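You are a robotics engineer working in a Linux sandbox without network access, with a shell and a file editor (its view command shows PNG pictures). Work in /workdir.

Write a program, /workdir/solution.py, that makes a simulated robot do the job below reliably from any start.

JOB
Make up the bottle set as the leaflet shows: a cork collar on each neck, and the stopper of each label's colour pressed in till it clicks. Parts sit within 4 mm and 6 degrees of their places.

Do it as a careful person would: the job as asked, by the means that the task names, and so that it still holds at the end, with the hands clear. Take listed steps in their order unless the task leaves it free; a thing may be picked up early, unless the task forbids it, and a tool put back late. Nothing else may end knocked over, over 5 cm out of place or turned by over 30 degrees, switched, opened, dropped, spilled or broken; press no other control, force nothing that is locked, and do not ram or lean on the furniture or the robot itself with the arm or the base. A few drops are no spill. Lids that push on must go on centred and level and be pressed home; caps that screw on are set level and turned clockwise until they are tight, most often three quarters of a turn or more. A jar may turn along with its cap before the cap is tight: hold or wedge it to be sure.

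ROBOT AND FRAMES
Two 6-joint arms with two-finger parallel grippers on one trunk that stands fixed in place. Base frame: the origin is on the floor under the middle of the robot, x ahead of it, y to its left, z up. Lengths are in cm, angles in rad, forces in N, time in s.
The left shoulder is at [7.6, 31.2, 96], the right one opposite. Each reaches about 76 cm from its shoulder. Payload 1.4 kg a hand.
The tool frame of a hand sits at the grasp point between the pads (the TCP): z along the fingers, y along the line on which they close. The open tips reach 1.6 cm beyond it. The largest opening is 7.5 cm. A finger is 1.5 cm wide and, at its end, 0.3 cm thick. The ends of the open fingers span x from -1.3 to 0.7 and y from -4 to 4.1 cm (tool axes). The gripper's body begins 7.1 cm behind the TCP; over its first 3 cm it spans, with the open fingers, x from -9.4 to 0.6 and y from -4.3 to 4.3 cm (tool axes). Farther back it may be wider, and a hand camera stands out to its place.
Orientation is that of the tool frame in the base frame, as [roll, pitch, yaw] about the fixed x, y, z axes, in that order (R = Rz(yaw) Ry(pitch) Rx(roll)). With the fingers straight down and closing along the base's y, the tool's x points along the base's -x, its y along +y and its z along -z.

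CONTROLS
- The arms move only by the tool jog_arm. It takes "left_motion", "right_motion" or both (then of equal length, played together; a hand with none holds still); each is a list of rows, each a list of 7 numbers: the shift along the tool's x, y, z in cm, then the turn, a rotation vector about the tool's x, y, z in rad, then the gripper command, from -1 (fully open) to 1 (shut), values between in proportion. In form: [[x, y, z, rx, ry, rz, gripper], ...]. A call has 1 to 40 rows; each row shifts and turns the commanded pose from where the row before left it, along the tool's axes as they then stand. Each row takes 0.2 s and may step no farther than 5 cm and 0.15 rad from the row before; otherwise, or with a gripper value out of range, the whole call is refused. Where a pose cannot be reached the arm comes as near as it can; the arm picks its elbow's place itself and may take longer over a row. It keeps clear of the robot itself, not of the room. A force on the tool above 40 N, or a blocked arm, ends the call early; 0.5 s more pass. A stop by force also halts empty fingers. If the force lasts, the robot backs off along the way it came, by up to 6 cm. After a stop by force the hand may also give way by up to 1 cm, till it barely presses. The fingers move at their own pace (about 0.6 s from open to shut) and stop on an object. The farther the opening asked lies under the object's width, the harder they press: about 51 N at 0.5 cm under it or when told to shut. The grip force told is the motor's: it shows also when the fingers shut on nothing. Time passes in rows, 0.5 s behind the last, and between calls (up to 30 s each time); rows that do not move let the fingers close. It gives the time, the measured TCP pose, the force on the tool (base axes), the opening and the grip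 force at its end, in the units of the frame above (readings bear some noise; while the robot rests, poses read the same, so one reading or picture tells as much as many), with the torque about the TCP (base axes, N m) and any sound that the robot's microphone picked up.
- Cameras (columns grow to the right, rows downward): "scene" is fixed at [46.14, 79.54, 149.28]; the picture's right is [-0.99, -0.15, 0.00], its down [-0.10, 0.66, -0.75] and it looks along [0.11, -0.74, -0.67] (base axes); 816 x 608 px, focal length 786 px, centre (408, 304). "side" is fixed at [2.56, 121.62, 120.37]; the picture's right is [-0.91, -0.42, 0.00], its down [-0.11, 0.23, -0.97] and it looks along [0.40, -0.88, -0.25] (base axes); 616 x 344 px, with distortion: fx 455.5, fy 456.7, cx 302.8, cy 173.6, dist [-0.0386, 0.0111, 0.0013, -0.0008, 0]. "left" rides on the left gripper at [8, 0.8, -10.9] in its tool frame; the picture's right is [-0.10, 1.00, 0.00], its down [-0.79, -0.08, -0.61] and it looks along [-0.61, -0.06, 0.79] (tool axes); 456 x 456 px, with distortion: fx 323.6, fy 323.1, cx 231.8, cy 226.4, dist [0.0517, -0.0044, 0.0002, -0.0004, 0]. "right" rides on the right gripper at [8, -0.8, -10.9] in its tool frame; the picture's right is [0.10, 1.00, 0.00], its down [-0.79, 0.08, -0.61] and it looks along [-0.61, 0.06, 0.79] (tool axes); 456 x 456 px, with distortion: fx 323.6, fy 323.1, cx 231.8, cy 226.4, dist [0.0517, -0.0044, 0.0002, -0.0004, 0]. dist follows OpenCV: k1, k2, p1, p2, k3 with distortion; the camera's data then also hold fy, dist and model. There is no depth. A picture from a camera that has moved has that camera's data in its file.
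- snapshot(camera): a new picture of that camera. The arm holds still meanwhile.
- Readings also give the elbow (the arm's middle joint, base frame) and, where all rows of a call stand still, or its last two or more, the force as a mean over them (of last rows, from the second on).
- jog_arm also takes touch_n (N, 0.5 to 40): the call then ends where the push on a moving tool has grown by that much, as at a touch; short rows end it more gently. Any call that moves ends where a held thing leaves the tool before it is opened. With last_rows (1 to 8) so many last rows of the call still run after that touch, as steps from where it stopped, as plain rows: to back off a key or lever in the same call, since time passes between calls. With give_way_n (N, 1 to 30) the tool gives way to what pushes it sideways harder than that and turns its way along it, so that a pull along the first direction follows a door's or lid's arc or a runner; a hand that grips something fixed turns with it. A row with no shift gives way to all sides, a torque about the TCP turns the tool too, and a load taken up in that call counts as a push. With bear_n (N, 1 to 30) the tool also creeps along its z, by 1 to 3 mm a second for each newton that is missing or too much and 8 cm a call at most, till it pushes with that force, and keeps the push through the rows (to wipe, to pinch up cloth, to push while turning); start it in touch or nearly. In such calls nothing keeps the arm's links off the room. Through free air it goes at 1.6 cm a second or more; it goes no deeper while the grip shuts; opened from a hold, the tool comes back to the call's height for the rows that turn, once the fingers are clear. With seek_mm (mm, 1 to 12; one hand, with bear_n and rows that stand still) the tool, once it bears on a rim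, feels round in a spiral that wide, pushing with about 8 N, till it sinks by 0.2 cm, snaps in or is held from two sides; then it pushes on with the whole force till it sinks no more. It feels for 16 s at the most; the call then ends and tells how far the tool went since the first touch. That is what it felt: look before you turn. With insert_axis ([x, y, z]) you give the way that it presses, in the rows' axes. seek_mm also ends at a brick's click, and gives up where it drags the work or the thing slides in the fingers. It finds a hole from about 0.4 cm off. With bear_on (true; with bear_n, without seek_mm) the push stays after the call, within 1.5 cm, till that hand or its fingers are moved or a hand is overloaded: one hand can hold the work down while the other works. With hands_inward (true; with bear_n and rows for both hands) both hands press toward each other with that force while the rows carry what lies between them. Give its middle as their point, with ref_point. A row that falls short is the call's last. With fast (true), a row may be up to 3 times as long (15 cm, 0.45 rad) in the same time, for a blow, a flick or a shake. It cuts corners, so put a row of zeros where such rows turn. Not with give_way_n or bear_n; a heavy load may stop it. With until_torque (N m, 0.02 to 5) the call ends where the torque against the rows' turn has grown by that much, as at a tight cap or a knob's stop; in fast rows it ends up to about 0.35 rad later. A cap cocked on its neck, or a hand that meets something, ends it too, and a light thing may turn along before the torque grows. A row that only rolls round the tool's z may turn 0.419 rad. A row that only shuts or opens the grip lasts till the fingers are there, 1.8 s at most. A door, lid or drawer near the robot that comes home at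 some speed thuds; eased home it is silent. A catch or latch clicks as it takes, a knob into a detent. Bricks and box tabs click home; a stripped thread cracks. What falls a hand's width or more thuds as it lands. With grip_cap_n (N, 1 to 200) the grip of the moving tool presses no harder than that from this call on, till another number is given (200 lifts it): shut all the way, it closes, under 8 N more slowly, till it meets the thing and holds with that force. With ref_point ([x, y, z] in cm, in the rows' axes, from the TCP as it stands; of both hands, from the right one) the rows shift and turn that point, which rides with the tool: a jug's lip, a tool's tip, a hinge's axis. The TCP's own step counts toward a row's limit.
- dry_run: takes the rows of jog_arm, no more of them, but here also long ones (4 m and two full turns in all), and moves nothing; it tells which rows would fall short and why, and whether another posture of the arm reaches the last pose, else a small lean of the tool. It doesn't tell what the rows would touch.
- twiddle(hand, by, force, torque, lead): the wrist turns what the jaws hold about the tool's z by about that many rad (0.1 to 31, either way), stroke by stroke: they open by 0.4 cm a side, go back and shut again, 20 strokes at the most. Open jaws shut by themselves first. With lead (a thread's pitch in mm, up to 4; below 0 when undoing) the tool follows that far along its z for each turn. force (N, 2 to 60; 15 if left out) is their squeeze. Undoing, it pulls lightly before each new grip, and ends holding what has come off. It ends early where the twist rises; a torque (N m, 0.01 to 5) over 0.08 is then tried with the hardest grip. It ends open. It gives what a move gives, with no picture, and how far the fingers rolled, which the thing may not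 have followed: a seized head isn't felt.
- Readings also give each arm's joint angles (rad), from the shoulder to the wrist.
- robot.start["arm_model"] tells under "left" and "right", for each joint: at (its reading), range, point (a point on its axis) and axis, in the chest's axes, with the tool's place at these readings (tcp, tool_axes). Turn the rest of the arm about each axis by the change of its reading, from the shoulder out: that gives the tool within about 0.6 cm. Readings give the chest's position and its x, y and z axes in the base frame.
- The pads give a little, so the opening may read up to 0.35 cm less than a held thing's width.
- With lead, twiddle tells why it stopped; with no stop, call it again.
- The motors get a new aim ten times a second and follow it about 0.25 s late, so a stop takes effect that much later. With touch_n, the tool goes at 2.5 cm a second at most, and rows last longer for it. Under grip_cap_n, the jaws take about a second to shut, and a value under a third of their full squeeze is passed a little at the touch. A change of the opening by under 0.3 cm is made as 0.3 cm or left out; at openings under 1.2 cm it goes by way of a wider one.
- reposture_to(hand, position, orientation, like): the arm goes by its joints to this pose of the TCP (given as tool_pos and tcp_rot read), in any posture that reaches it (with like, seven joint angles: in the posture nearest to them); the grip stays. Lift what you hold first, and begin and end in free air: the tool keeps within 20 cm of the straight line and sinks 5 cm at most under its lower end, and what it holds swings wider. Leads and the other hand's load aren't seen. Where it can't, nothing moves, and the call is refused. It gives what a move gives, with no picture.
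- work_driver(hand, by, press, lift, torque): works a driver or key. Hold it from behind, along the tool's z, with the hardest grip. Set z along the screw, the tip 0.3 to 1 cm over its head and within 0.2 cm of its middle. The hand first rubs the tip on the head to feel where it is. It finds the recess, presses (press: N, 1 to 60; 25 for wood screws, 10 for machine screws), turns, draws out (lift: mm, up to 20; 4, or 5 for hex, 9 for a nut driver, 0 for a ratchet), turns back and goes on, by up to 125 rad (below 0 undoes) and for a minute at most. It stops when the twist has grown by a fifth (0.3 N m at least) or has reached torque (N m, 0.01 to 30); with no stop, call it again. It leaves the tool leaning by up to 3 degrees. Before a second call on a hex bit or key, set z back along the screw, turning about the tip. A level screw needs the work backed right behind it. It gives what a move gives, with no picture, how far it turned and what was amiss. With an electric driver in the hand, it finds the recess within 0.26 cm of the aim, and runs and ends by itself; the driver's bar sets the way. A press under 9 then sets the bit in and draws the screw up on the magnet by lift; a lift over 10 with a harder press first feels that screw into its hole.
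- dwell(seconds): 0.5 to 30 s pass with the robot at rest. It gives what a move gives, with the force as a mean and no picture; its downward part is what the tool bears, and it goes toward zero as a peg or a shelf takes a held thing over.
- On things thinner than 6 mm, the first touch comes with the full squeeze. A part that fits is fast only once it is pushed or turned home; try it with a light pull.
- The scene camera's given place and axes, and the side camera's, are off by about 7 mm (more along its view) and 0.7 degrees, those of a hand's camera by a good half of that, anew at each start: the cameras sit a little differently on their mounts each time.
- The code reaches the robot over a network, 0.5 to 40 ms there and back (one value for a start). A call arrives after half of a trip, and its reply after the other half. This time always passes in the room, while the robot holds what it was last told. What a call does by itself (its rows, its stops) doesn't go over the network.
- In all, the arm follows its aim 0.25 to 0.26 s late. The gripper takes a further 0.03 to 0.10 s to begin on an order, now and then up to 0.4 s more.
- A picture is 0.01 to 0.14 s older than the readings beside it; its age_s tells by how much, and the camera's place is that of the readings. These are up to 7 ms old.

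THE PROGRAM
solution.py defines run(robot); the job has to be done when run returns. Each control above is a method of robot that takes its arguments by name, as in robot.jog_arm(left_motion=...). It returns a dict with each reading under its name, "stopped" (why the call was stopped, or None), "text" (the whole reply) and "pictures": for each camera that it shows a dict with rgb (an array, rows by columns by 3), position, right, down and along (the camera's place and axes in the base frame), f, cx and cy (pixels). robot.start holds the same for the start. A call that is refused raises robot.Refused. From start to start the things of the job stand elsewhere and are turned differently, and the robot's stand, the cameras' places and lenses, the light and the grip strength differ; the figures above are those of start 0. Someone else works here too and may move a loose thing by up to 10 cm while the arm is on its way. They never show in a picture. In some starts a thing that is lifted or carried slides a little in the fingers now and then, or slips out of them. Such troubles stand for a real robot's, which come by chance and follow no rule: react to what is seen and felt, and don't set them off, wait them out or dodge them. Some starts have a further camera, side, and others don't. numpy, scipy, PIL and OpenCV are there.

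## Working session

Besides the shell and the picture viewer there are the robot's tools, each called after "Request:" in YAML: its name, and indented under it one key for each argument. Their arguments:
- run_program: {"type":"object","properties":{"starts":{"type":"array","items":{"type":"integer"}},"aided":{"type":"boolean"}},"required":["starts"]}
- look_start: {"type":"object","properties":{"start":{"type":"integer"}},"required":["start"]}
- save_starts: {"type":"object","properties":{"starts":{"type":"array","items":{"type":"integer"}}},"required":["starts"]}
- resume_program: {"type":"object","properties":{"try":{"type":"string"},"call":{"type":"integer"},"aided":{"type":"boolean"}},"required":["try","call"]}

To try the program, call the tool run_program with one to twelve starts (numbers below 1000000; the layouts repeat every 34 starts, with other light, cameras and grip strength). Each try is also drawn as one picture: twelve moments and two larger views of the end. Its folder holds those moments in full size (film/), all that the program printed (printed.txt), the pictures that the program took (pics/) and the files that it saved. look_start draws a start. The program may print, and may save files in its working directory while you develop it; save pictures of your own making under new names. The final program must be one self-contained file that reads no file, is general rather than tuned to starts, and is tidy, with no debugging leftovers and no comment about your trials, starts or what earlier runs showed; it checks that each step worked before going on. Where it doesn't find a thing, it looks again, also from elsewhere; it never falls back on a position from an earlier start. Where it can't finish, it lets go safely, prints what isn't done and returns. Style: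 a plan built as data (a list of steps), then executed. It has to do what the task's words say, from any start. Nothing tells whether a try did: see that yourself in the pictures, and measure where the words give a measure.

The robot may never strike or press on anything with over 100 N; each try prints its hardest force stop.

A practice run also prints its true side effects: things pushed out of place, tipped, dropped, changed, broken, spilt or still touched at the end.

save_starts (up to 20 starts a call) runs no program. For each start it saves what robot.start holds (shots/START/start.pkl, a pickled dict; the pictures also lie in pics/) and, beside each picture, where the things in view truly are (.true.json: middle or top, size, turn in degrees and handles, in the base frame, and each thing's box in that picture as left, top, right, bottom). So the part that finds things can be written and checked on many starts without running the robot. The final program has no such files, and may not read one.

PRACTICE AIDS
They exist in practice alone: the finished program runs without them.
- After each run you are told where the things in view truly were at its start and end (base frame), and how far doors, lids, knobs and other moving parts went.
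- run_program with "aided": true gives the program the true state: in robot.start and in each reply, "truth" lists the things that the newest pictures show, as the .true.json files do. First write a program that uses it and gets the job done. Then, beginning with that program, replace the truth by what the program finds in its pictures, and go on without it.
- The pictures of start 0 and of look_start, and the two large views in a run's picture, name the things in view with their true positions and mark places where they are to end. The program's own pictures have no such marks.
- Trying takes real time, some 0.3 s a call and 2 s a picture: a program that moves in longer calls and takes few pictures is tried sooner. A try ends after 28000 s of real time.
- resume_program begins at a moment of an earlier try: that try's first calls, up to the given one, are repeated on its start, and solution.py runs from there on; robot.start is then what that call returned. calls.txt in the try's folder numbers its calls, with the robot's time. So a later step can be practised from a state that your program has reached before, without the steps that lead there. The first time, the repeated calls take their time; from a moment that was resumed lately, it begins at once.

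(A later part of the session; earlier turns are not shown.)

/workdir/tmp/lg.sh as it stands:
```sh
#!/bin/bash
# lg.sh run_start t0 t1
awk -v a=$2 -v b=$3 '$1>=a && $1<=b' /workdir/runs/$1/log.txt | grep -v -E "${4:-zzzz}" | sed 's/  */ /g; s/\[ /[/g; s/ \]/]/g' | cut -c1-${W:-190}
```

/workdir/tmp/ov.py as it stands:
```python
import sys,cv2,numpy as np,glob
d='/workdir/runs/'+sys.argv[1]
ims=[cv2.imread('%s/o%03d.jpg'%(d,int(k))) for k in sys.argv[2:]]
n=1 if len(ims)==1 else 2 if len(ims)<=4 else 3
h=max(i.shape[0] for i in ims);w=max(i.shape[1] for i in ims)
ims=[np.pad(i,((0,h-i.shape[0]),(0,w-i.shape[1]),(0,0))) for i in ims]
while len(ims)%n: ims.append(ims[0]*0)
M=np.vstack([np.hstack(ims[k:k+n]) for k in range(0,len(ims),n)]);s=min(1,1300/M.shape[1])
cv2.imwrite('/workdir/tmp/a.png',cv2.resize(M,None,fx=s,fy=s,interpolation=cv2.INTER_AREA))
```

Request:
run_program:
  starts: [27,61,0,28,29,30,31,32,33,95]
  aided: true

```text
start 27: the program ran to its end; ended at 2608 s after 1702 calls; force stops 0; side effects: none; picture: runs/022_start27/film.png
truly, at the start (base frame, cm): bottle stand middle [57.1, -0.5, 75.5], turned -90.0 degrees; green trial bottle middle [65.7, 9.5, 79.6], turned 6.0 degrees; cork neck collar middle [42.1, -17.3, 74.6], turned 83.0 degrees; brown trial bottle middle [47.1, 9.5, 79.6], turned 99.0 degrees; cork neck collar middle [70.7, -49.4, 74.6], turned 140.0 degrees; blue trial bottle middle [45.3, 21.9, 79.6], turned -63.0 degrees; cork neck collar middle [44.0, -10.3, 74.6], turned -15.0 degrees; clear trial bottle middle [57.6, 32.0, 79.6], turned -65.0 degrees; cork neck collar middle [44.2, -37.3, 74.6], turned 16.0 degrees; red trial stopper middle [45.5, 2.4, 75.7], turned -164.0 degrees; black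 trial stopper middle [55.1, -37.3, 75.7], turned 83.0 degrees; white trial stopper middle [50.5, -46.8, 75.7], turned -152.0 degrees; yellow trial stopper middle [72.2, -3.2, 75.7], turned -1.0 degrees; stopper holder middle [55.0, -28.5, 75.2], turned -90.0 degrees
truly, at the end (base frame, cm): bottle stand middle [57.2, -0.6, 75.5], turned -90.0 degrees; green trial bottle middle [57.2, 10.8, 80.4], turned 6.0 degrees; cork neck collar middle [42.1, -17.3, 74.6], turned 83.0 degrees; brown trial bottle middle [51.5, 7.6, 78.3], turned 82.0 degrees; cork neck collar middle [57.3, -12.0, 83.2], turned -179.0 degrees; blue trial bottle middle [57.3, -4.4, 80.4], turned -83.0 degrees; cork neck collar middle [57.3, 10.8, 83.2], turned 46.0 degrees; clear trial bottle middle [57.3, -12.0, 80.4], turned -105.0 degrees; cork neck collar middle [57.3, -4.4, 83.2], turned 56.0 degrees; red trial stopper middle [45.5, 2.4, 75.7], turned -164.0 degrees; black trial stopper middle [55.1, -37.3, 75.7], turned 83.0 degrees; white trial stopper middle [50.5, -46.8, 75.7], turned -152.0 degrees; yellow trial stopper middle [46.6, -4.7, 75.4], turned 29.0 degrees
209 the brown bottle slipped from the left hand
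309 the brown bottle is not to be seen
407 the brown bottle is not to be seen
501 the brown bottle is not to be seen
548 the brown bottle is not to be seen
645 the brown bottle is not to be seen
740 the brown bottle is not to be seen
886 the brown bottle is not to be seen
980 the brown bottle is not to be seen
1074 the brown bottle is not to be seen
1169 the brown bottle is not to be seen
1254 the brown bottle is nowhere to be seen
1359 the brown bottle is not to be seen
1453 the brown bottle is not to be seen
1547 the brown bottle is not to be seen
1640 the brown bottle is not to be seen
1733 the brown bottle is not to be seen
1827 the brown bottle is not to be seen
1922 the brown bottle is not to be seen
2021 the brown bottle is nowhere to be seen
2257 the brown bottle is not to be seen
2304 the brown bottle is not to be seen
2400 the brown bottle is not to be seen
2495 the brown bottle is not to be seen
2589 the brown bottle is not to be seen
2608 stand the brown bottle in its hole
2608 put a collar on the brown bottle
2608 press the yellow stopper into the clear bottle
2608 press the white stopper into the blue bottle
2608 press the black stopper into the brown bottle
2608 press the red stopper into the green bottle
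end t=2608 looks=355 cpu=908

start 61: the program ran to its end; ended at 625 s after 455 calls; force stops 0; side effects: none; picture: runs/022_start61/film.png
truly, at the start (base frame, cm): bottle stand middle [57.1, -0.5, 75.5], turned -90.0 degrees; green trial bottle middle [65.7, 9.5, 79.6], turned 6.0 degrees; cork neck collar middle [42.1, -17.3, 74.6], turned 83.0 degrees; brown trial bottle middle [47.1, 9.5, 79.6], turned 99.0 degrees; cork neck collar middle [70.7, -49.4, 74.6], turned 140.0 degrees; blue trial bottle middle [45.3, 21.9, 79.6], turned -63.0 degrees; cork neck collar middle [44.0, -10.3, 74.6], turned -15.0 degrees; clear trial bottle middle [57.6, 32.0, 79.6], turned -65.0 degrees; cork neck collar middle [44.2, -37.3, 74.6], turned 16.0 degrees; red trial stopper middle [45.5, 2.4, 75.7], turned -164.0 degrees; black trial stopper middle [55.1, -37.3, 75.7], turned 83.0 degrees; white trial stopper middle [50.5, -46.8, 75.7], turned -152.0 degrees; yellow trial stopper middle [72.2, -3.2, 75.7], turned -1.0 degrees; stopper holder middle [55.0, -28.5, 75.2], turned -90.0 degrees
truly, at the end (base frame, cm): bottle stand middle [57.0, -0.4, 75.5], turned -90.0 degrees; green trial bottle middle [57.1, 10.9, 80.4], turned 16.0 degrees; cork neck collar middle [57.1, 3.3, 83.2], turned 105.0 degrees; brown trial bottle middle [57.0, 3.3, 80.4], turned 90.0 degrees; cork neck collar middle [56.9, -11.9, 83.2], turned 160.0 degrees; blue trial bottle middle [57.0, -4.3, 80.4], turned -83.0 degrees; cork neck collar middle [57.0, 10.8, 83.2], turned 55.0 degrees; clear trial bottle middle [57.0, -11.8, 80.4], turned -106.0 degrees; cork neck collar middle [57.0, -4.2, 83.2], turned 56.0 degrees; red trial stopper middle [57.1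, 10.9, 85.8], turned -113.0 degrees; black trial stopper middle [57.0, 3.3, 85.8], turned 123.0 degrees; white trial stopper middle [57.0, -4.3, 85.8], turned -103.0 degrees; yellow trial stopper middle [57.0, -11.8, 85.8], turned 118.0 degrees
561 the red stopper is not where it was
end t=625 looks=96 cpu=73

start 0: the program ran to its end; ended at 605 s after 438 calls; force stops 0; side effects: none; picture: runs/022_start0/film.png
truly, at the start (base frame, cm): bottle stand middle [56.3, 14.0, 75.5], turned -88.0 degrees; green trial bottle middle [66.7, 22.0, 79.6], turned 125.0 degrees; cork neck collar middle [55.6, -28.6, 74.6], turned 179.0 degrees; brown trial bottle middle [46.9, 16.1, 79.6], turned -170.0 degrees; cork neck collar middle [73.4, -11.8, 74.6], turned -84.0 degrees; blue trial bottle middle [61.5, 38.7, 79.6], turned -123.0 degrees; cork neck collar middle [49.2, -18.5, 74.6], turned 67.0 degrees; clear trial bottle middle [47.9, 25.0, 79.6], turned 96.0 degrees; cork neck collar middle [41.1, -24.0, 74.6], turned -106.0 degrees; red trial stopper middle [43.3, 8.3, 75.7], turned -38.0 degrees; black trial stopper middle [65.6, 12.9, 75.7], turned 120.0 degrees; white trial stopper middle [67.2, -25.4, 75.7], turned -17.0 degrees; yellow trial stopper middle [41.1, -13.4, 75.7], turned 167.0 degrees
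truly, at the end (base frame, cm): bottle stand middle [56.3, 14.0, 75.5], turned -88.0 degrees; green trial bottle middle [55.8, 25.4, 80.4], turned 127.0 degrees; cork neck collar middle [56.8, 2.6, 83.2], turned -148.0 degrees; brown trial bottle middle [56.2, 17.8, 80.4], turned -147.0 degrees; cork neck collar middle [55.8, 25.3, 83.2], turned -42.0 degrees; blue trial bottle middle [56.5, 10.2, 80.4], turned -171.0 degrees; cork neck collar middle [56.2, 17.7, 83.2], turned 100.0 degrees; clear trial bottle middle [56.7, 2.6, 80.4], turned 78.0 degrees; cork neck collar middle [56.6, 10.1, 83.2], turned -62.0 degrees; red trial stopper middle [55.8, 25.4, 85.8], turned -16.0 degrees; black trial stopper middle [56.2, 17.8, 85.8], turned 113.0 degrees; white trial stopper middle [56.5, 10.2, 85.8], turned 25.0 degrees; yellow trial stopper middle [56.7, 2.6, 85.8], turned 159.0 degrees
end t=605 looks=93 cpu=85

start 28: the program ran to its end; ended at 525 s after 389 calls; force stops 0; side effects: none; picture: runs/022_start28/film.png
truly, at the start (base frame, cm): bottle stand middle [38.1, 1.3, 75.5], turned -104.0 degrees; green trial bottle middle [50.9, 2.1, 79.6], turned -102.0 degrees; cork neck collar middle [35.5, -31.7, 74.6], turned -41.0 degrees; brown trial bottle middle [35.3, 22.6, 79.6], turned 20.0 degrees; cork neck collar middle [47.5, -47.9, 74.6], turned -80.0 degrees; blue trial bottle middle [52.1, 22.6, 79.6], turned 90.0 degrees; cork neck collar middle [35.1, -41.6, 74.6], turned -15.0 degrees; clear trial bottle middle [44.4, 34.2, 79.6], turned 168.0 degrees; cork neck collar middle [61.8, -14.7, 74.6], turned 98.0 degrees; red trial stopper middle [57.3, -41.3, 75.7], turned 14.0 degrees; black trial stopper middle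 [53.3, -9.9, 75.7], turned 141.0 degrees; white trial stopper middle [29.5, -18.9, 75.7], turned 140.0 degrees; yellow trial stopper middle [46.1, -31.1, 75.7], turned -77.0 degrees; stopper holder middle [45.0, -23.5, 75.2], turned -90.0 degrees
truly, at the end (base frame, cm): bottle stand middle [38.1, 1.3, 75.5], turned -104.0 degrees; green trial bottle middle [40.8, 12.3, 80.4], turned -135.0 degrees; cork neck collar middle [39.0, 5.1, 83.2], turned 16.0 degrees; brown trial bottle middle [39.0, 5.0, 80.4], turned 25.0 degrees; cork neck collar middle [35.4, -9.7, 83.2], turned -24.0 degrees; blue trial bottle middle [37.2, -2.4, 80.4], turned 15.0 degrees; cork neck collar middle [37.2, -2.4, 83.2], turned 51.0 degrees; clear trial bottle middle [35.4, -9.8, 80.4], turned 112.0 degrees; cork neck collar middle [40.7, 12.4, 83.2], turned 135.0 degrees; red trial stopper middle [40.8, 12.3, 85.8], turned 81.0 degrees; black trial stopper middle [39.0, 5.0, 85.8], turned 166.0 degrees; white trial stopper middle [37.2, -2.4, 85.8], turned 156.0 degrees; yellow trial stopper middle [35.4, -9.8, 85.8], turned -40.0 degrees; stopper holder middle [45.0, -23.5, 75.2], turned -90.0 degrees
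end t=525 looks=81 cpu=68

start 29: the program ran to its end; ended at 636 s after 444 calls; force stops 0; side effects: none; picture: runs/022_start29/film.png
truly, at the start (base frame, cm): bottle stand middle [37.3, 18.1, 75.5], turned -3.0 degrees; green trial bottle middle [33.7, 57.0, 79.6], turned -122.0 degrees; cork neck collar middle [22.4, -16.0, 74.6], turned 18.0 degrees; brown trial bottle middle [38.7, 30.7, 79.6], turned -153.0 degrees; cork neck collar middle [56.3, 1.4, 74.6], turned 42.0 degrees; blue trial bottle middle [32.7, 42.5, 79.6], turned -163.0 degrees; cork neck collar middle [34.5, -31.7, 74.6], turned -127.0 degrees; clear trial bottle middle [30.2, 31.1, 79.6], turned 71.0 degrees; cork neck collar middle [29.8, 1.2, 74.6], turned 16.0 degrees; red trial stopper middle [30.2, -25.0, 75.7], turned 9.0 degrees; black trial stopper middle [60.8, -23.6, 75.7], turned 57.0 degrees; white trial stopper middle [20.0, -27.8, 75.7], turned -115.0 degrees; yellow trial stopper middle [61.5, -16.3, 75.7], turned 179.0 degrees; stopper holder middle [35.0, -8.5, 75.2], turned -90.0 degrees; leaflet middle [71.7, 17.3, 87.3], turned -87.0 degrees
truly, at the end (base frame, cm): bottle stand middle [37.3, 18.2, 75.5], turned -3.0 degrees; green trial bottle middle [25.9, 18.7, 80.4], turned -176.0 degrees; cork neck collar middle [41.0, 17.8, 83.2], turned -5.0 degrees; brown trial bottle middle [33.5, 18.4, 80.4], turned -177.0 degrees; cork neck collar middle [25.9, 18.7, 83.2], turned 40.0 degrees; blue trial bottle middle [41.0, 17.9, 80.4], turned 163.0 degrees; cork neck collar middle [48.7, 17.6, 83.2], turned -20.0 degrees; clear trial bottle middle [48.7, 17.6, 80.4], turned 58.0 degrees; cork neck collar middle [33.5, 18.4, 83.2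], turned 53.0 degrees; red trial stopper middle [25.9, 18.7, 85.8], turned 16.0 degrees; black trial stopper middle [33.5, 18.4, 85.8], turned 103.0 degrees; white trial stopper middle [41.0, 17.9, 85.8], turned -88.0 degrees; yellow trial stopper middle [48.7, 17.6, 85.8], turned -144.0 degrees; stopper holder middle [35.0, -8.5, 75.2], turned -90.0 degrees
end t=636 looks=93 cpu=101

start 30: the program ran to its end; ended at 542 s after 391 calls; force stops 0; side effects: none; picture: runs/022_start30/film.png
truly, at the start (base frame, cm): bottle stand middle [32.8, 4.2, 75.5], turned -8.0 degrees; green trial bottle middle [41.3, -11.9, 79.6], turned -4.0 degrees; cork neck collar middle [30.5, -55.6, 74.6], turned 129.0 degrees; brown trial bottle middle [26.4, 25.3, 79.6], turned -85.0 degrees; cork neck collar middle [41.9, -31.3, 74.6], turned 19.0 degrees; blue trial bottle middle [45.0, 29.4, 79.6], turned 122.0 degrees; cork neck collar middle [31.3, -21.3, 74.6], turned -74.0 degrees; clear trial bottle middle [21.9, -11.7, 79.6], turned 161.0 degrees; cork neck collar middle [46.1, -48.3, 74.6], turned 169.0 degrees; red trial stopper middle [54.6, -56.0, 75.7], turned 114.0 degrees; black trial stopper middle [23.8, -49.3, 75.7], turned -107.0 degrees; white trial stopper middle [20.4, -22.3, 75.7], turned 118.0 degrees; yellow trial stopper middle [44.6, -22.5, 75.7], turned -139.0 degrees; stopper holder middle [35.0, -38.5, 75.2], turned -90.0 degrees; leaflet middle [68.5, -20.8, 87.3], turned -86.0 degrees
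truly, at the end (base frame, cm): bottle stand middle [32.8, 4.2, 75.5], turned -8.0 degrees; green trial bottle middle [21.5, 5.8, 80.4], turned -32.0 degrees; cork neck collar middle [44.0, 2.6, 83.2], turned -139.0 degrees; brown trial bottle middle [29.0, 4.7, 80.4], turned -93.0 degrees; cork neck collar middle [28.9, 4.8, 83.2], turned 11.0 degrees; blue trial bottle middle [36.5, 3.6, 80.4], turned 93.0 degrees; cork neck collar middle [21.4, 5.8, 83.2], turned -81.0 degrees; clear trial bottle middle [44.0, 2.6, 80.4], turned 124.0 degrees; cork neck collar middle [36.5, 3.6, 83.2], turned -118.0 degrees; red trial stopper middle [21.5, 5.8, 85.8], turned 146.0 degrees; black trial stopper middle [29.0, 4.7, 85.8], turned -55.0 degrees; white trial stopper middle [36.5, 3.6, 85.8], turned -100.0 degrees; yellow trial stopper middle [44.0, 2.6, 85.8], turned -108.0 degrees; stopper holder middle [35.0, -38.5, 75.2], turned -90.0 degrees
end t=542 looks=81 cpu=70

start 31: the program ran to its end; ended at 655 s after 469 calls; force stops 0; side effects: none; picture: runs/022_start31/film.png
truly, at the start (base frame, cm): bottle stand middle [52.9, 7.3, 75.5], turned -179.0 degrees; green trial bottle middle [49.8, 30.4, 79.6], turned 144.0 degrees; cork neck collar middle [60.7, -35.1, 74.6], turned -37.0 degrees; brown trial bottle middle [37.0, 33.1, 79.6], turned 170.0 degrees; cork neck collar middle [62.0, -23.9, 74.6], turned -131.0 degrees; blue trial bottle middle [49.6, 48.2, 79.6], turned 118.0 degrees; cork neck collar middle [49.6, -20.7, 74.6], turned 166.0 degrees; clear trial bottle middle [54.1, 19.1, 79.6], turned 133.0 degrees; cork neck collar middle [50.5, -28.1, 74.6], turned 26.0 degrees; red trial stopper middle [40.6, -38.5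, 75.7], turned 171.0 degrees; black trial stopper middle [41.9, 15.6, 75.7], turned -157.0 degrees; white trial stopper middle [34.1, -27.7, 75.7], turned 159.0 degrees; yellow trial stopper middle [58.1, -2.3, 75.7], turned 20.0 degrees
truly, at the end (base frame, cm): bottle stand middle [52.9, 7.4, 75.5], turned -179.0 degrees; green trial bottle middle [64.4, 7.5, 80.4], turned 115.0 degrees; cork neck collar middle [41.4, 7.3, 83.2], turned 2.0 degrees; brown trial bottle middle [56.7, 7.5, 80.4], turned 141.0 degrees; cork neck collar middle [56.7, 7.5, 83.2], turned -101.0 degrees; blue trial bottle middle [49.1, 7.4, 80.4], turned 74.0 degrees; cork neck collar middle [64.5, 7.5, 83.2], turned 169.0 degrees; clear trial bottle middle [41.5, 7.3, 80.4], turned 124.0 degrees; cork neck collar middle [49.0, 7.3, 83.2], turned 65.0 degrees; red trial stopper middle [64.4, 7.5, 85.8], turned -128.0 degrees; black trial stopper middle [56.7, 7.5, 85.8], turned -136.0 degrees; white trial stopper middle [49.1, 7.4, 85.8], turned 150.0 degrees; yellow trial stopper middle [41.5, 7.3, 85.8], turned 32.0 degrees
431 the left arm stopped: it fell short
end t=655 looks=94 cpu=92

start 32: the program ran to its end; ended at 555 s after 421 calls; force stops 0; side effects: none; picture: runs/022_start32/film.png
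truly, at the start (base frame, cm): bottle stand middle [52.4, 39.5, 75.5], turned 90.0 degrees; green trial bottle middle [40.3, 42.2, 79.6], turned -104.0 degrees; cork neck collar middle [30.0, 12.5, 74.6], turned -80.0 degrees; brown trial bottle middle [41.7, 29.8, 79.6], turned 80.0 degrees; cork neck collar middle [37.9, -27.9, 74.6], turned 30.0 degrees; blue trial bottle middle [41.1, 50.7, 79.6], turned 19.0 degrees; cork neck collar middle [29.6, -27.3, 74.6], turned -159.0 degrees; clear trial bottle middle [29.6, 22.0, 79.6], turned -115.0 degrees; cork neck collar middle [38.7, -16.5, 74.6], turned -53.0 degrees; red trial stopper middle [38.7, 7.7, 75.7], turned 60.0 degrees; black trial stopper middle [46.7, 18.6, 75.7], turned -82.0 degrees; white trial stopper middle [47.6, 4.5, 75.7], turned -125.0 degrees; yellow trial stopper middle [62.3, 5.4, 75.7], turned 4.0 degrees; stopper holder middle [40.0, -3.5, 75.2], turned -90.0 degrees
truly, at the end (base frame, cm): bottle stand middle [52.4, 39.6, 75.5], turned 90.0 degrees; green trial bottle middle [52.3, 28.2, 80.4], turned -125.0 degrees; cork neck collar middle [52.5, 50.9, 83.2], turned -21.0 degrees; brown trial bottle middle [52.3, 35.7, 80.4], turned 81.0 degrees; cork neck collar middle [52.3, 28.2, 83.2], turned 145.0 degrees; blue trial bottle middle [52.4, 43.3, 80.4], turned -12.0 degrees; cork neck collar middle [52.4, 35.8, 83.2], turned -78.0 degrees; clear trial bottle middle [52.5, 51.0, 80.4], turned -25.0 degrees; cork neck collar middle [52.5, 43.4, 83.2], turned 18.0 degrees; red trial stopper middle [52.3, 28.2, 85.8], turned 90.0 degrees; black trial stopper middle [52.3, 35.7, 85.8], turned -63.0 degrees; white trial stopper middle [52.4, 43.3, 85.8], turned -75.0 degrees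; yellow trial stopper middle [52.5, 51.0, 85.8], turned 56.0 degrees
308 the cork collar is not to be seen
end t=555 looks=89 cpu=69

start 33: the program ran to its end; ended at 548 s after 407 calls; force stops 0; side effects: none; picture: runs/022_start33/film.png
truly, at the start (base frame, cm): bottle stand middle [49.2, 12.4, 75.5], turned -85.0 degrees; green trial bottle middle [60.9, 16.4, 79.6], turned 108.0 degrees; cork neck collar middle [47.2, -25.9, 74.6], turned 177.0 degrees; brown trial bottle middle [36.6, 22.6, 79.6], turned 106.0 degrees; cork neck collar middle [31.4, -29.6, 74.6], turned -85.0 degrees; blue trial bottle middle [38.5, 30.4, 79.6], turned -87.0 degrees; cork neck collar middle [36.7, -19.4, 74.6], turned -143.0 degrees; clear trial bottle middle [45.1, 52.5, 79.6], turned 102.0 degrees; cork neck collar middle [27.5, -2.2, 74.6], turned -81.0 degrees; red trial stopper middle [40.4, 5.5, 75.7], turned -160.0 degrees; black trial stopper middle [31.1, 6.1, 75.7], turned 117.0 degrees; white trial stopper middle [37.7, 15.9, 75.7], turned -22.0 degrees; yellow trial stopper middle [61.5, 8.5, 75.7], turned -70.0 degrees; stopper holder middle [45.0, -8.5, 75.2], turned -90.0 degrees
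truly, at the end (base frame, cm): bottle stand middle [49.2, 12.4, 75.5], turned -85.0 degrees; green trial bottle middle [48.2, 23.8, 80.4], turned 118.0 degrees; cork neck collar middle [49.6, 8.7, 83.2], turned -150.0 degrees; brown trial bottle middle [48.8, 16.2, 80.4], turned 122.0 degrees; cork neck collar middle [50.3, 1.2, 83.2], turned -99.0 degrees; blue trial bottle middle [49.6, 8.6, 80.4], turned -73.0 degrees; cork neck collar middle [48.9, 16.2, 83.2], turned -108.0 degrees; clear trial bottle middle [50.3, 1.1, 80.4], turned 50.0 degrees; cork neck collar middle [48.3, 23.8, 83.2], turned -16.0 degrees; red trial stopper middle [48.2, 23.8, 85.8], turned -115.0 degrees; black trial stopper middle [48.8, 16.2, 85.8], turned 153.0 degrees; white trial stopper middle [49.6, 8.6, 85.8], turned -26.0 degrees; yellow trial stopper middle [50.3, 1.1, 85.8], turned -34.0 degrees
end t=548 looks=83 cpu=81

start 95: the program ran to its end; ended at 605 s after 439 calls; force stops 0; side effects: none; picture: runs/022_start95/film.png
truly, at the start (base frame, cm): bottle stand middle [57.1, -0.5, 75.5], turned -90.0 degrees; green trial bottle middle [65.7, 9.5, 79.6], turned 6.0 degrees; cork neck collar middle [42.1, -17.3, 74.6], turned 83.0 degrees; brown trial bottle middle [47.1, 9.5, 79.6], turned 99.0 degrees; cork neck collar middle [70.7, -49.4, 74.6], turned 140.0 degrees; blue trial bottle middle [45.3, 21.9, 79.6], turned -63.0 degrees; cork neck collar middle [44.0, -10.3, 74.6], turned -15.0 degrees; clear trial bottle middle [57.6, 32.0, 79.6], turned -65.0 degrees; cork neck collar middle [44.2, -37.3, 74.6], turned 16.0 degrees; red trial stopper middle [45.5, 2.4, 75.7], turned -164.0 degrees; black trial stopper middle [55.1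, -37.3, 75.7], turned 83.0 degrees; white trial stopper middle [50.5, -46.8, 75.7], turned -152.0 degrees; yellow trial stopper middle [72.2, -3.2, 75.7], turned -1.0 degrees; stopper holder middle [55.0, -28.5, 75.2], turned -90.0 degrees
truly, at the end (base frame, cm): bottle stand middle [57.1, -0.4, 75.5], turned -90.0 degrees; green trial bottle middle [57.0, 11.0, 80.4], turned 16.0 degrees; cork neck collar middle [57.1, 3.4, 83.2], turned 103.0 degrees; brown trial bottle middle [57.1, 3.3, 80.4], turned 98.0 degrees; cork neck collar middle [57.2, -11.8, 83.2], turned -179.0 degrees; blue trial bottle middle [57.1, -4.3, 80.4], turned -84.0 degrees; cork neck collar middle [57.0, 11.1, 83.2], turned 52.0 degrees; clear trial bottle middle [57.1, -11.9, 80.4], turned -104.0 degrees; cork neck collar middle [57.1, -4.2, 83.2], turned 46.0 degrees; red trial stopper middle [57.0, 11.0, 85.8], turned -155.0 degrees; black trial stopper middle [57.1, 3.3, 85.8], turned 123.0 degrees; white trial stopper middle [57.1, -4.3, 85.8], turned -103.0 degrees; yellow trial stopper middle [57.1, -11.9, 85.8], turned 133.0 degrees
end t=605 looks=93 cpu=70
```

```bash
cd /workdir; W=190 tmp/lg.sh 022_start27 185 320 "lean_to|glide"; ls runs/022_start27/film
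```

```text
 186.0 line_up off [0.06 0.24 2.76] F [-0.4 0.3 -2.3] c-q [7 -11 -8 9 0 1] w 4.11
 186.0 miss [0.08 0.06]
 188.0 sink off [-0.13 -0.19 1.27] F [-5.2 2.8 -0.1] c-q [3 20 -6 -8 0 -2] w 4.11
 194.9 set_opening off F [4.8 -3. -0.1] c-q [1 -1 -4 0 0 -1] arg 6.4 w 6.4
 197.7 look 31 left holder:0.93 greenB:0.79 blueB:0.87 clearB:0.80 blackS:0.82 
 197.7 VISIT stand the brown bottle in its hole left take pitch 30 cost 0.0 drop 0.0 open 6.4 ahead -0.0 lean 0 at [46.92 9.26 74.] q [0.47 0.61 1.82 0.21 1.61 0.07] cpu 36
 201.2 look 32 left stand:0.84 holder:0.91 greenB:0.87 brownB:0.82 blueB:0.89 clearB:0.82 redS:0.82 yellowS:0.63 C3:0.85 
 204.3 look 33 left brownB:0.85 redS:0.79 
 207.3 set_opening off F [0. -0.2 5.1] c-q [-5 20 10 -15 -8 -8] arg 0 w 4.11
 209.3 TEXT t: 209.3 | left_tool_pos: [42.13, 11.54, 91.22] | left_tcp_rot: [-3.136, 0.529, 2.754] | left_contact_force: [2.7, -0.5, -2.3] | left_torque: [-0.02, -0.07, -0.08] | left_gripper
 209.3 left [] stopped in row 6 (left hand): the held thing left the tool; the commanded pose is now the measured one
 209.3 PRINT stand the brown bottle in its hole: the brown bottle slipped from the left hand
 210.8 set_opening off F [0.1 0.3 -0.5] c-q [2 -2 2 -4 2 1] arg 5.0 w 5.0
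 213.6 set_opening off F [0.7 0.3 -0.9] c-q [-4 -2 0 8 7 2] arg 5.32 w 5.29
 216.8 look 34 left stand:0.66 blueB:0.87 redS:0.76 whiteS:0.74 C1:0.77 C2:0.71 C3:0.84 
 222.9 look 35 scene stand:0.84 holder:0.93 greenB:0.87 blueB:0.77 clearB:0.76 redS:0.77 blackS:0.71 whiteS:0.77 yellowS:0.70 C0:0.87 C1:0.86 C2:0.81 C3:0.72 
 233.7 look 36 right stand:0.85 greenB:0.84 blueB:0.78 redS:0.68 yellowS:0.64 
 244.5 look 37 left stand:0.92 greenB:0.84 clearB:0.78 redS:0.76 yellowS:0.59 C3:0.89 
 249.6 look 38 left stand:0.76 holder:0.89 greenB:0.82 clearB:0.75 yellowS:0.63 C1:0.79 C3:0.81 
 255.9 look 39 left 
 260.7 look 40 left stand:0.79 greenB:0.86 blueB:0.75 redS:0.62 
 265.3 look 41 left stand:0.85 holder:0.92 greenB:0.85 blueB:0.83 clearB:0.77 redS:0.62 blackS:0.79 whiteS:0.73 yellowS:0.53 C0:0.64 C1:0.89 C2:0.78 C3:0.84 
 271.4 look 42 left stand:0.67 holder:0.93 redS:0.74 yellowS:0.52 C1:0.74 C2:0.76 C3:0.82 
 280.8 look 43 right holder:0.96 blackS:0.78 whiteS:0.69 C0:0.84 C2:0.76 
 285.3 look 44 right stand:0.87 holder:0.90 greenB:0.85 blueB:0.83 clearB:0.63 blackS:0.73 yellowS:0.68 C0:0.86 C3:0.68 
 290.1 look 45 right stand:0.83 greenB:0.82 blueB:0.80 clearB:0.65 redS:0.68 yellowS:0.59 C0:0.74 NEW brownB[53.7 55.61 76.12]tilt90
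 300.7 VISIT stand the brown bottle in its hole left take pitch -35 cost 0.4 drop 0.0 open 6.4 ahead -0.0 lean 0 at [59.26 54.88 76.12] q [-0.65 0.89 1.7 -0.22 0.95 -0.56] cpu 70
 305.1 DOUBT 1 [-1.09 0.2 1.99 0.52 0.7 -1.05]
 305.1 look 46 left brownB:0.03 
 308.8 look 47 left brownB:0.01! 
 308.8 PRINT stand the brown bottle in its hole: the brown bottle is not to be seen
 310.3 set_opening off F [-6.3 -3.3 2.9] c-q [3 21 -14 -24 12 12] arg 6.4 w 6.4
 314.9 set_opening off F [3.2 -1.1 1.9] c-q [-10 -11 8 10 6 3] arg 5.32 w 5.29
 318.8 look 48 left 
00_0s.png
01_101s.png
02_209s.png
03_467s.png
04_771s.png
05_993s.png
06_1372s.png
07_1642s.png
08_1840s.png
09_2052s.png
10_2269s.png
11_2608s.png
```

```bash
cd /workdir; python3 tmp/ov.py 022_start27 34 37 45 46
```

```text
(no output)
```

View /workdir/tmp/a.png

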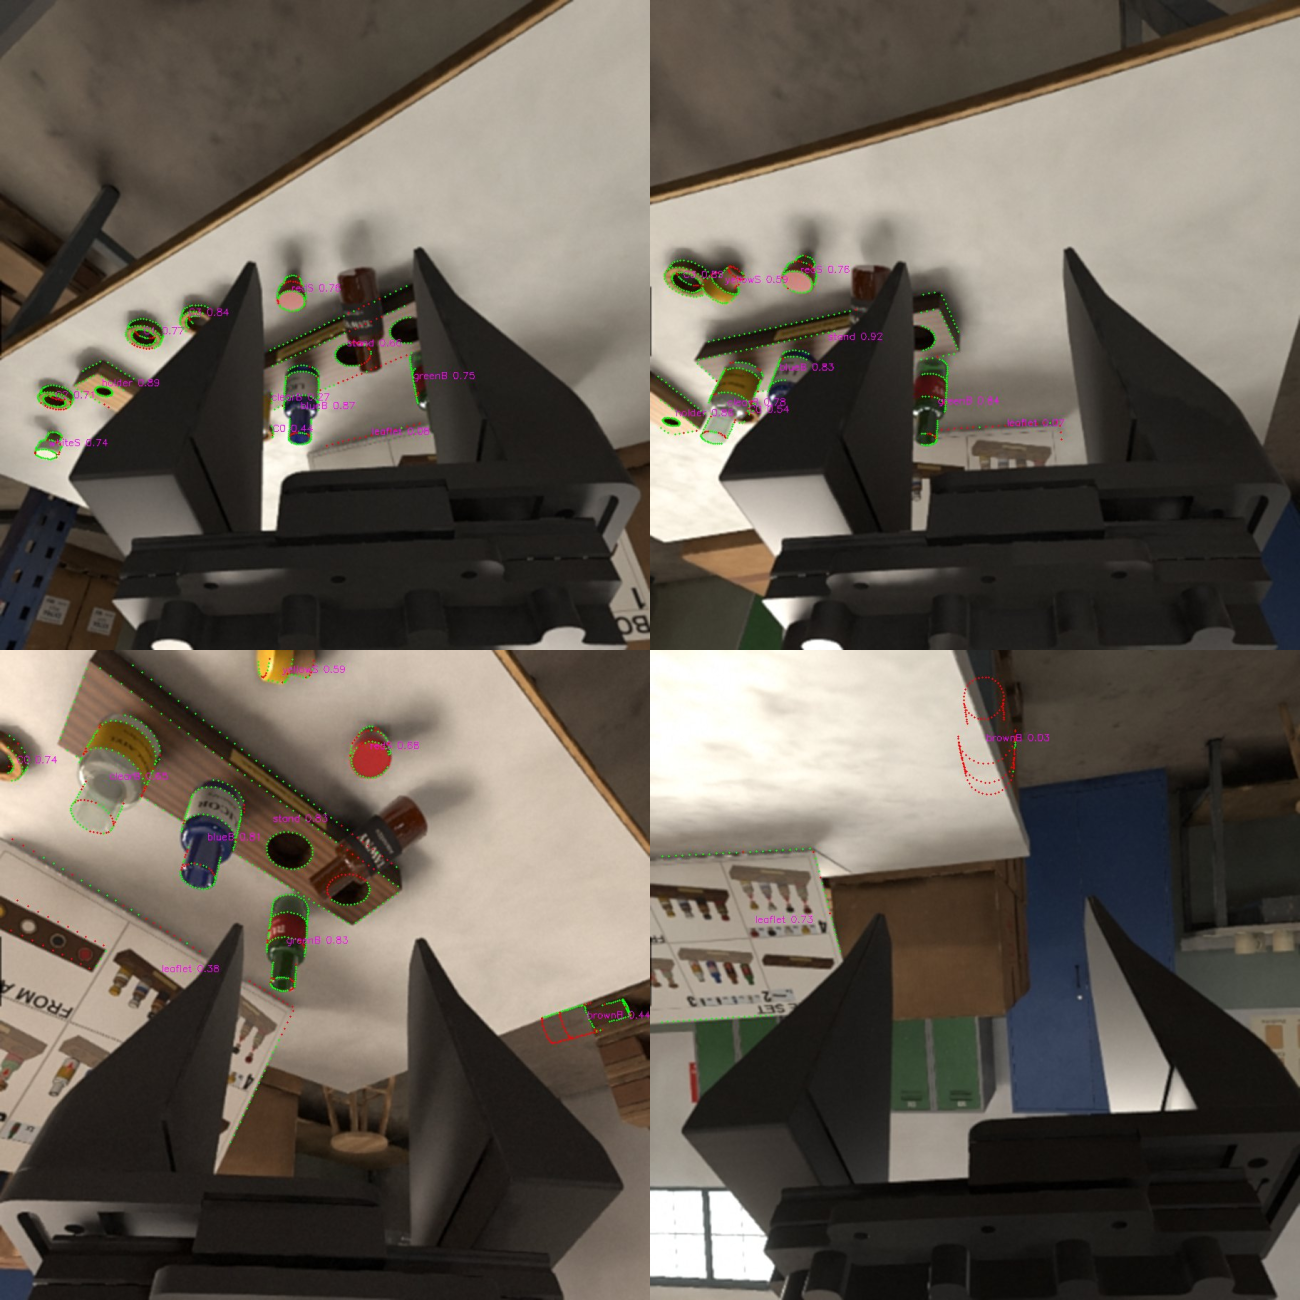

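```bash
cd /workdir; for d in runs/01[5-9]_* runs/02*_*; do [ -f $d/log.txt ] && grep -H -E "left the tool;" $d/log.txt | grep -v -E "TEXT|PRINT" | cut -c6-100 | sed 's/; the.*//'; done; echo; grep -h -E "NEW.*tilt" runs/01[89]_*/log.txt runs/02[01]_*/log.txt | sed 's/.*NEW//' | sort | uniq | head -40; ls -d runs/01[5-9]_* runs/02*_* | wc -l;  grep -E "NEW" runs/022_start27/log.txt | sed 's/look \([0-9]*\) \([a-z]*\).*NEW/\1 \2/' | head -30
```

```text
015_start1/log.txt: 110.5     right [] stopped in row 7 (right hand): the held thing left the t
015_start22/log.txt:  96.5     left [] stopped in row 8 (left hand): the held thing left the to
019_start13/log.txt: 147.2     left [] stopped in row 7 (left hand): the held thing left the to
019_start17/log.txt:  53.0     left [] stopped in row 6 (left hand): the held thing left the to
020_start18/log.txt:  83.1     left [] stopped in row 6 (left hand): the held thing left the to
021_start27/log.txt: 135.1     right [] stopped in row 2 (right hand): the held thing left the 
021_start27/log.txt: 243.5     left [] stopped in row 8 (left hand): the held thing left the to
022_start27/log.txt: 209.3     left [] stopped in row 6 (left hand): the held thing left the to

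 C1[ 25.37 -24.4   76.05]tilt90
 C2[ 56.41 -20.01  76.05]tilt90
 C3[ 50.69 -14.89  76.05]tilt90
 C3[ 50.73 -14.92  76.05]tilt90
 C3[ 55.71 -14.84  76.05]tilt90
 C3[ 55.74 -14.91  76.05]tilt90
 C3[45.96 -5.05 76.05]tilt90
 blackS[ 43.21 -33.16  75.37]tilt71
 greenB[45.72 43.68 76.12]tilt90
 whiteS[ 33.84 -28.53  75.37]tilt71
 whiteS[ 60.26 -33.53  75.37]tilt71
 whiteS[57.    4.04 78.37]tilt71
 yellowS[77.35 -3.81 75.37]tilt71
 yellowS[77.97 -3.62 75.37]tilt71
49
   6.7 1 scene stand[56.23 -0.7  75.5 ] holder[ 54.2  -28.73  75.2 ] leaflet[79.74  3.09 87.28] greenB[64.77  9.41 79.6 ] brownB[46.13  9.35 79.6 ] blueB[44.29 21.75 79.6 ] clearB[56.67 31.86 79.6 ] redS[44.61  2.25 75.7 ] yellowS[71.32 -3.24 75.7 ] C0[ 70.06 -49.62  74.65] C1[ 41.18 -17.54  74.65] C2[ 43.4  -37.59  74.65] C3[ 43.05 -10.47  74.65]
  43.3 5 right blackS[ 55.02 -37.53  75.7 ] whiteS[ 50.4  -47.01  75.7 ]
 119.8 19 right yellowS[44.75 -6.39 75.37]tilt71
 290.1 45 right brownB[53.7  55.61 76.12]tilt90
 391.2 59 right brownB[53.35 55.34 76.12]tilt90
 485.8 72 right brownB[53.42 55.36 76.12]tilt90
 514.1 75 scene brownB[48.88  9.4  76.12]tilt90
 629.2 88 right brownB[53.6  55.61 76.12]tilt90
 724.2 101 right brownB[53.55 55.5  76.12]tilt90
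 870.0 121 right brownB[53.42 55.44 76.12]tilt90
 964.7 134 right brownB[53.56 55.5  76.12]tilt90
1057.9 147 right brownB[53.18 55.31 76.12]tilt90
1152.7 160 right brownB[53.17 55.4  76.12]tilt90
1343.1 187 right brownB[53.56 55.6  76.12]tilt90
1437.4 200 right brownB[53.47 55.55 76.12]tilt90
1531.7 213 right brownB[53.45 55.45 76.12]tilt90
1624.8 226 right brownB[53.55 55.5  76.12]tilt90
1718.1 239 right brownB[53.57 55.55 76.12]tilt90
1811.9 252 right brownB[53.36 55.44 76.12]tilt90
1906.5 265 right brownB[53.52 55.52 76.12]tilt90
2158.5 299 right yellowS[46.41 -4.87 75.37]tilt71
2240.6 311 right brownB[53.56 55.61 76.12]tilt90
2269.4 314 scene brownB[48.86  9.31 76.12]tilt90
2383.9 327 right brownB[53.42 55.51 76.12]tilt90
2478.6 340 right brownB[53.28 55.48 76.12]tilt90
2573.1 353 right brownB[53.49 55.49 76.12]tilt90
```

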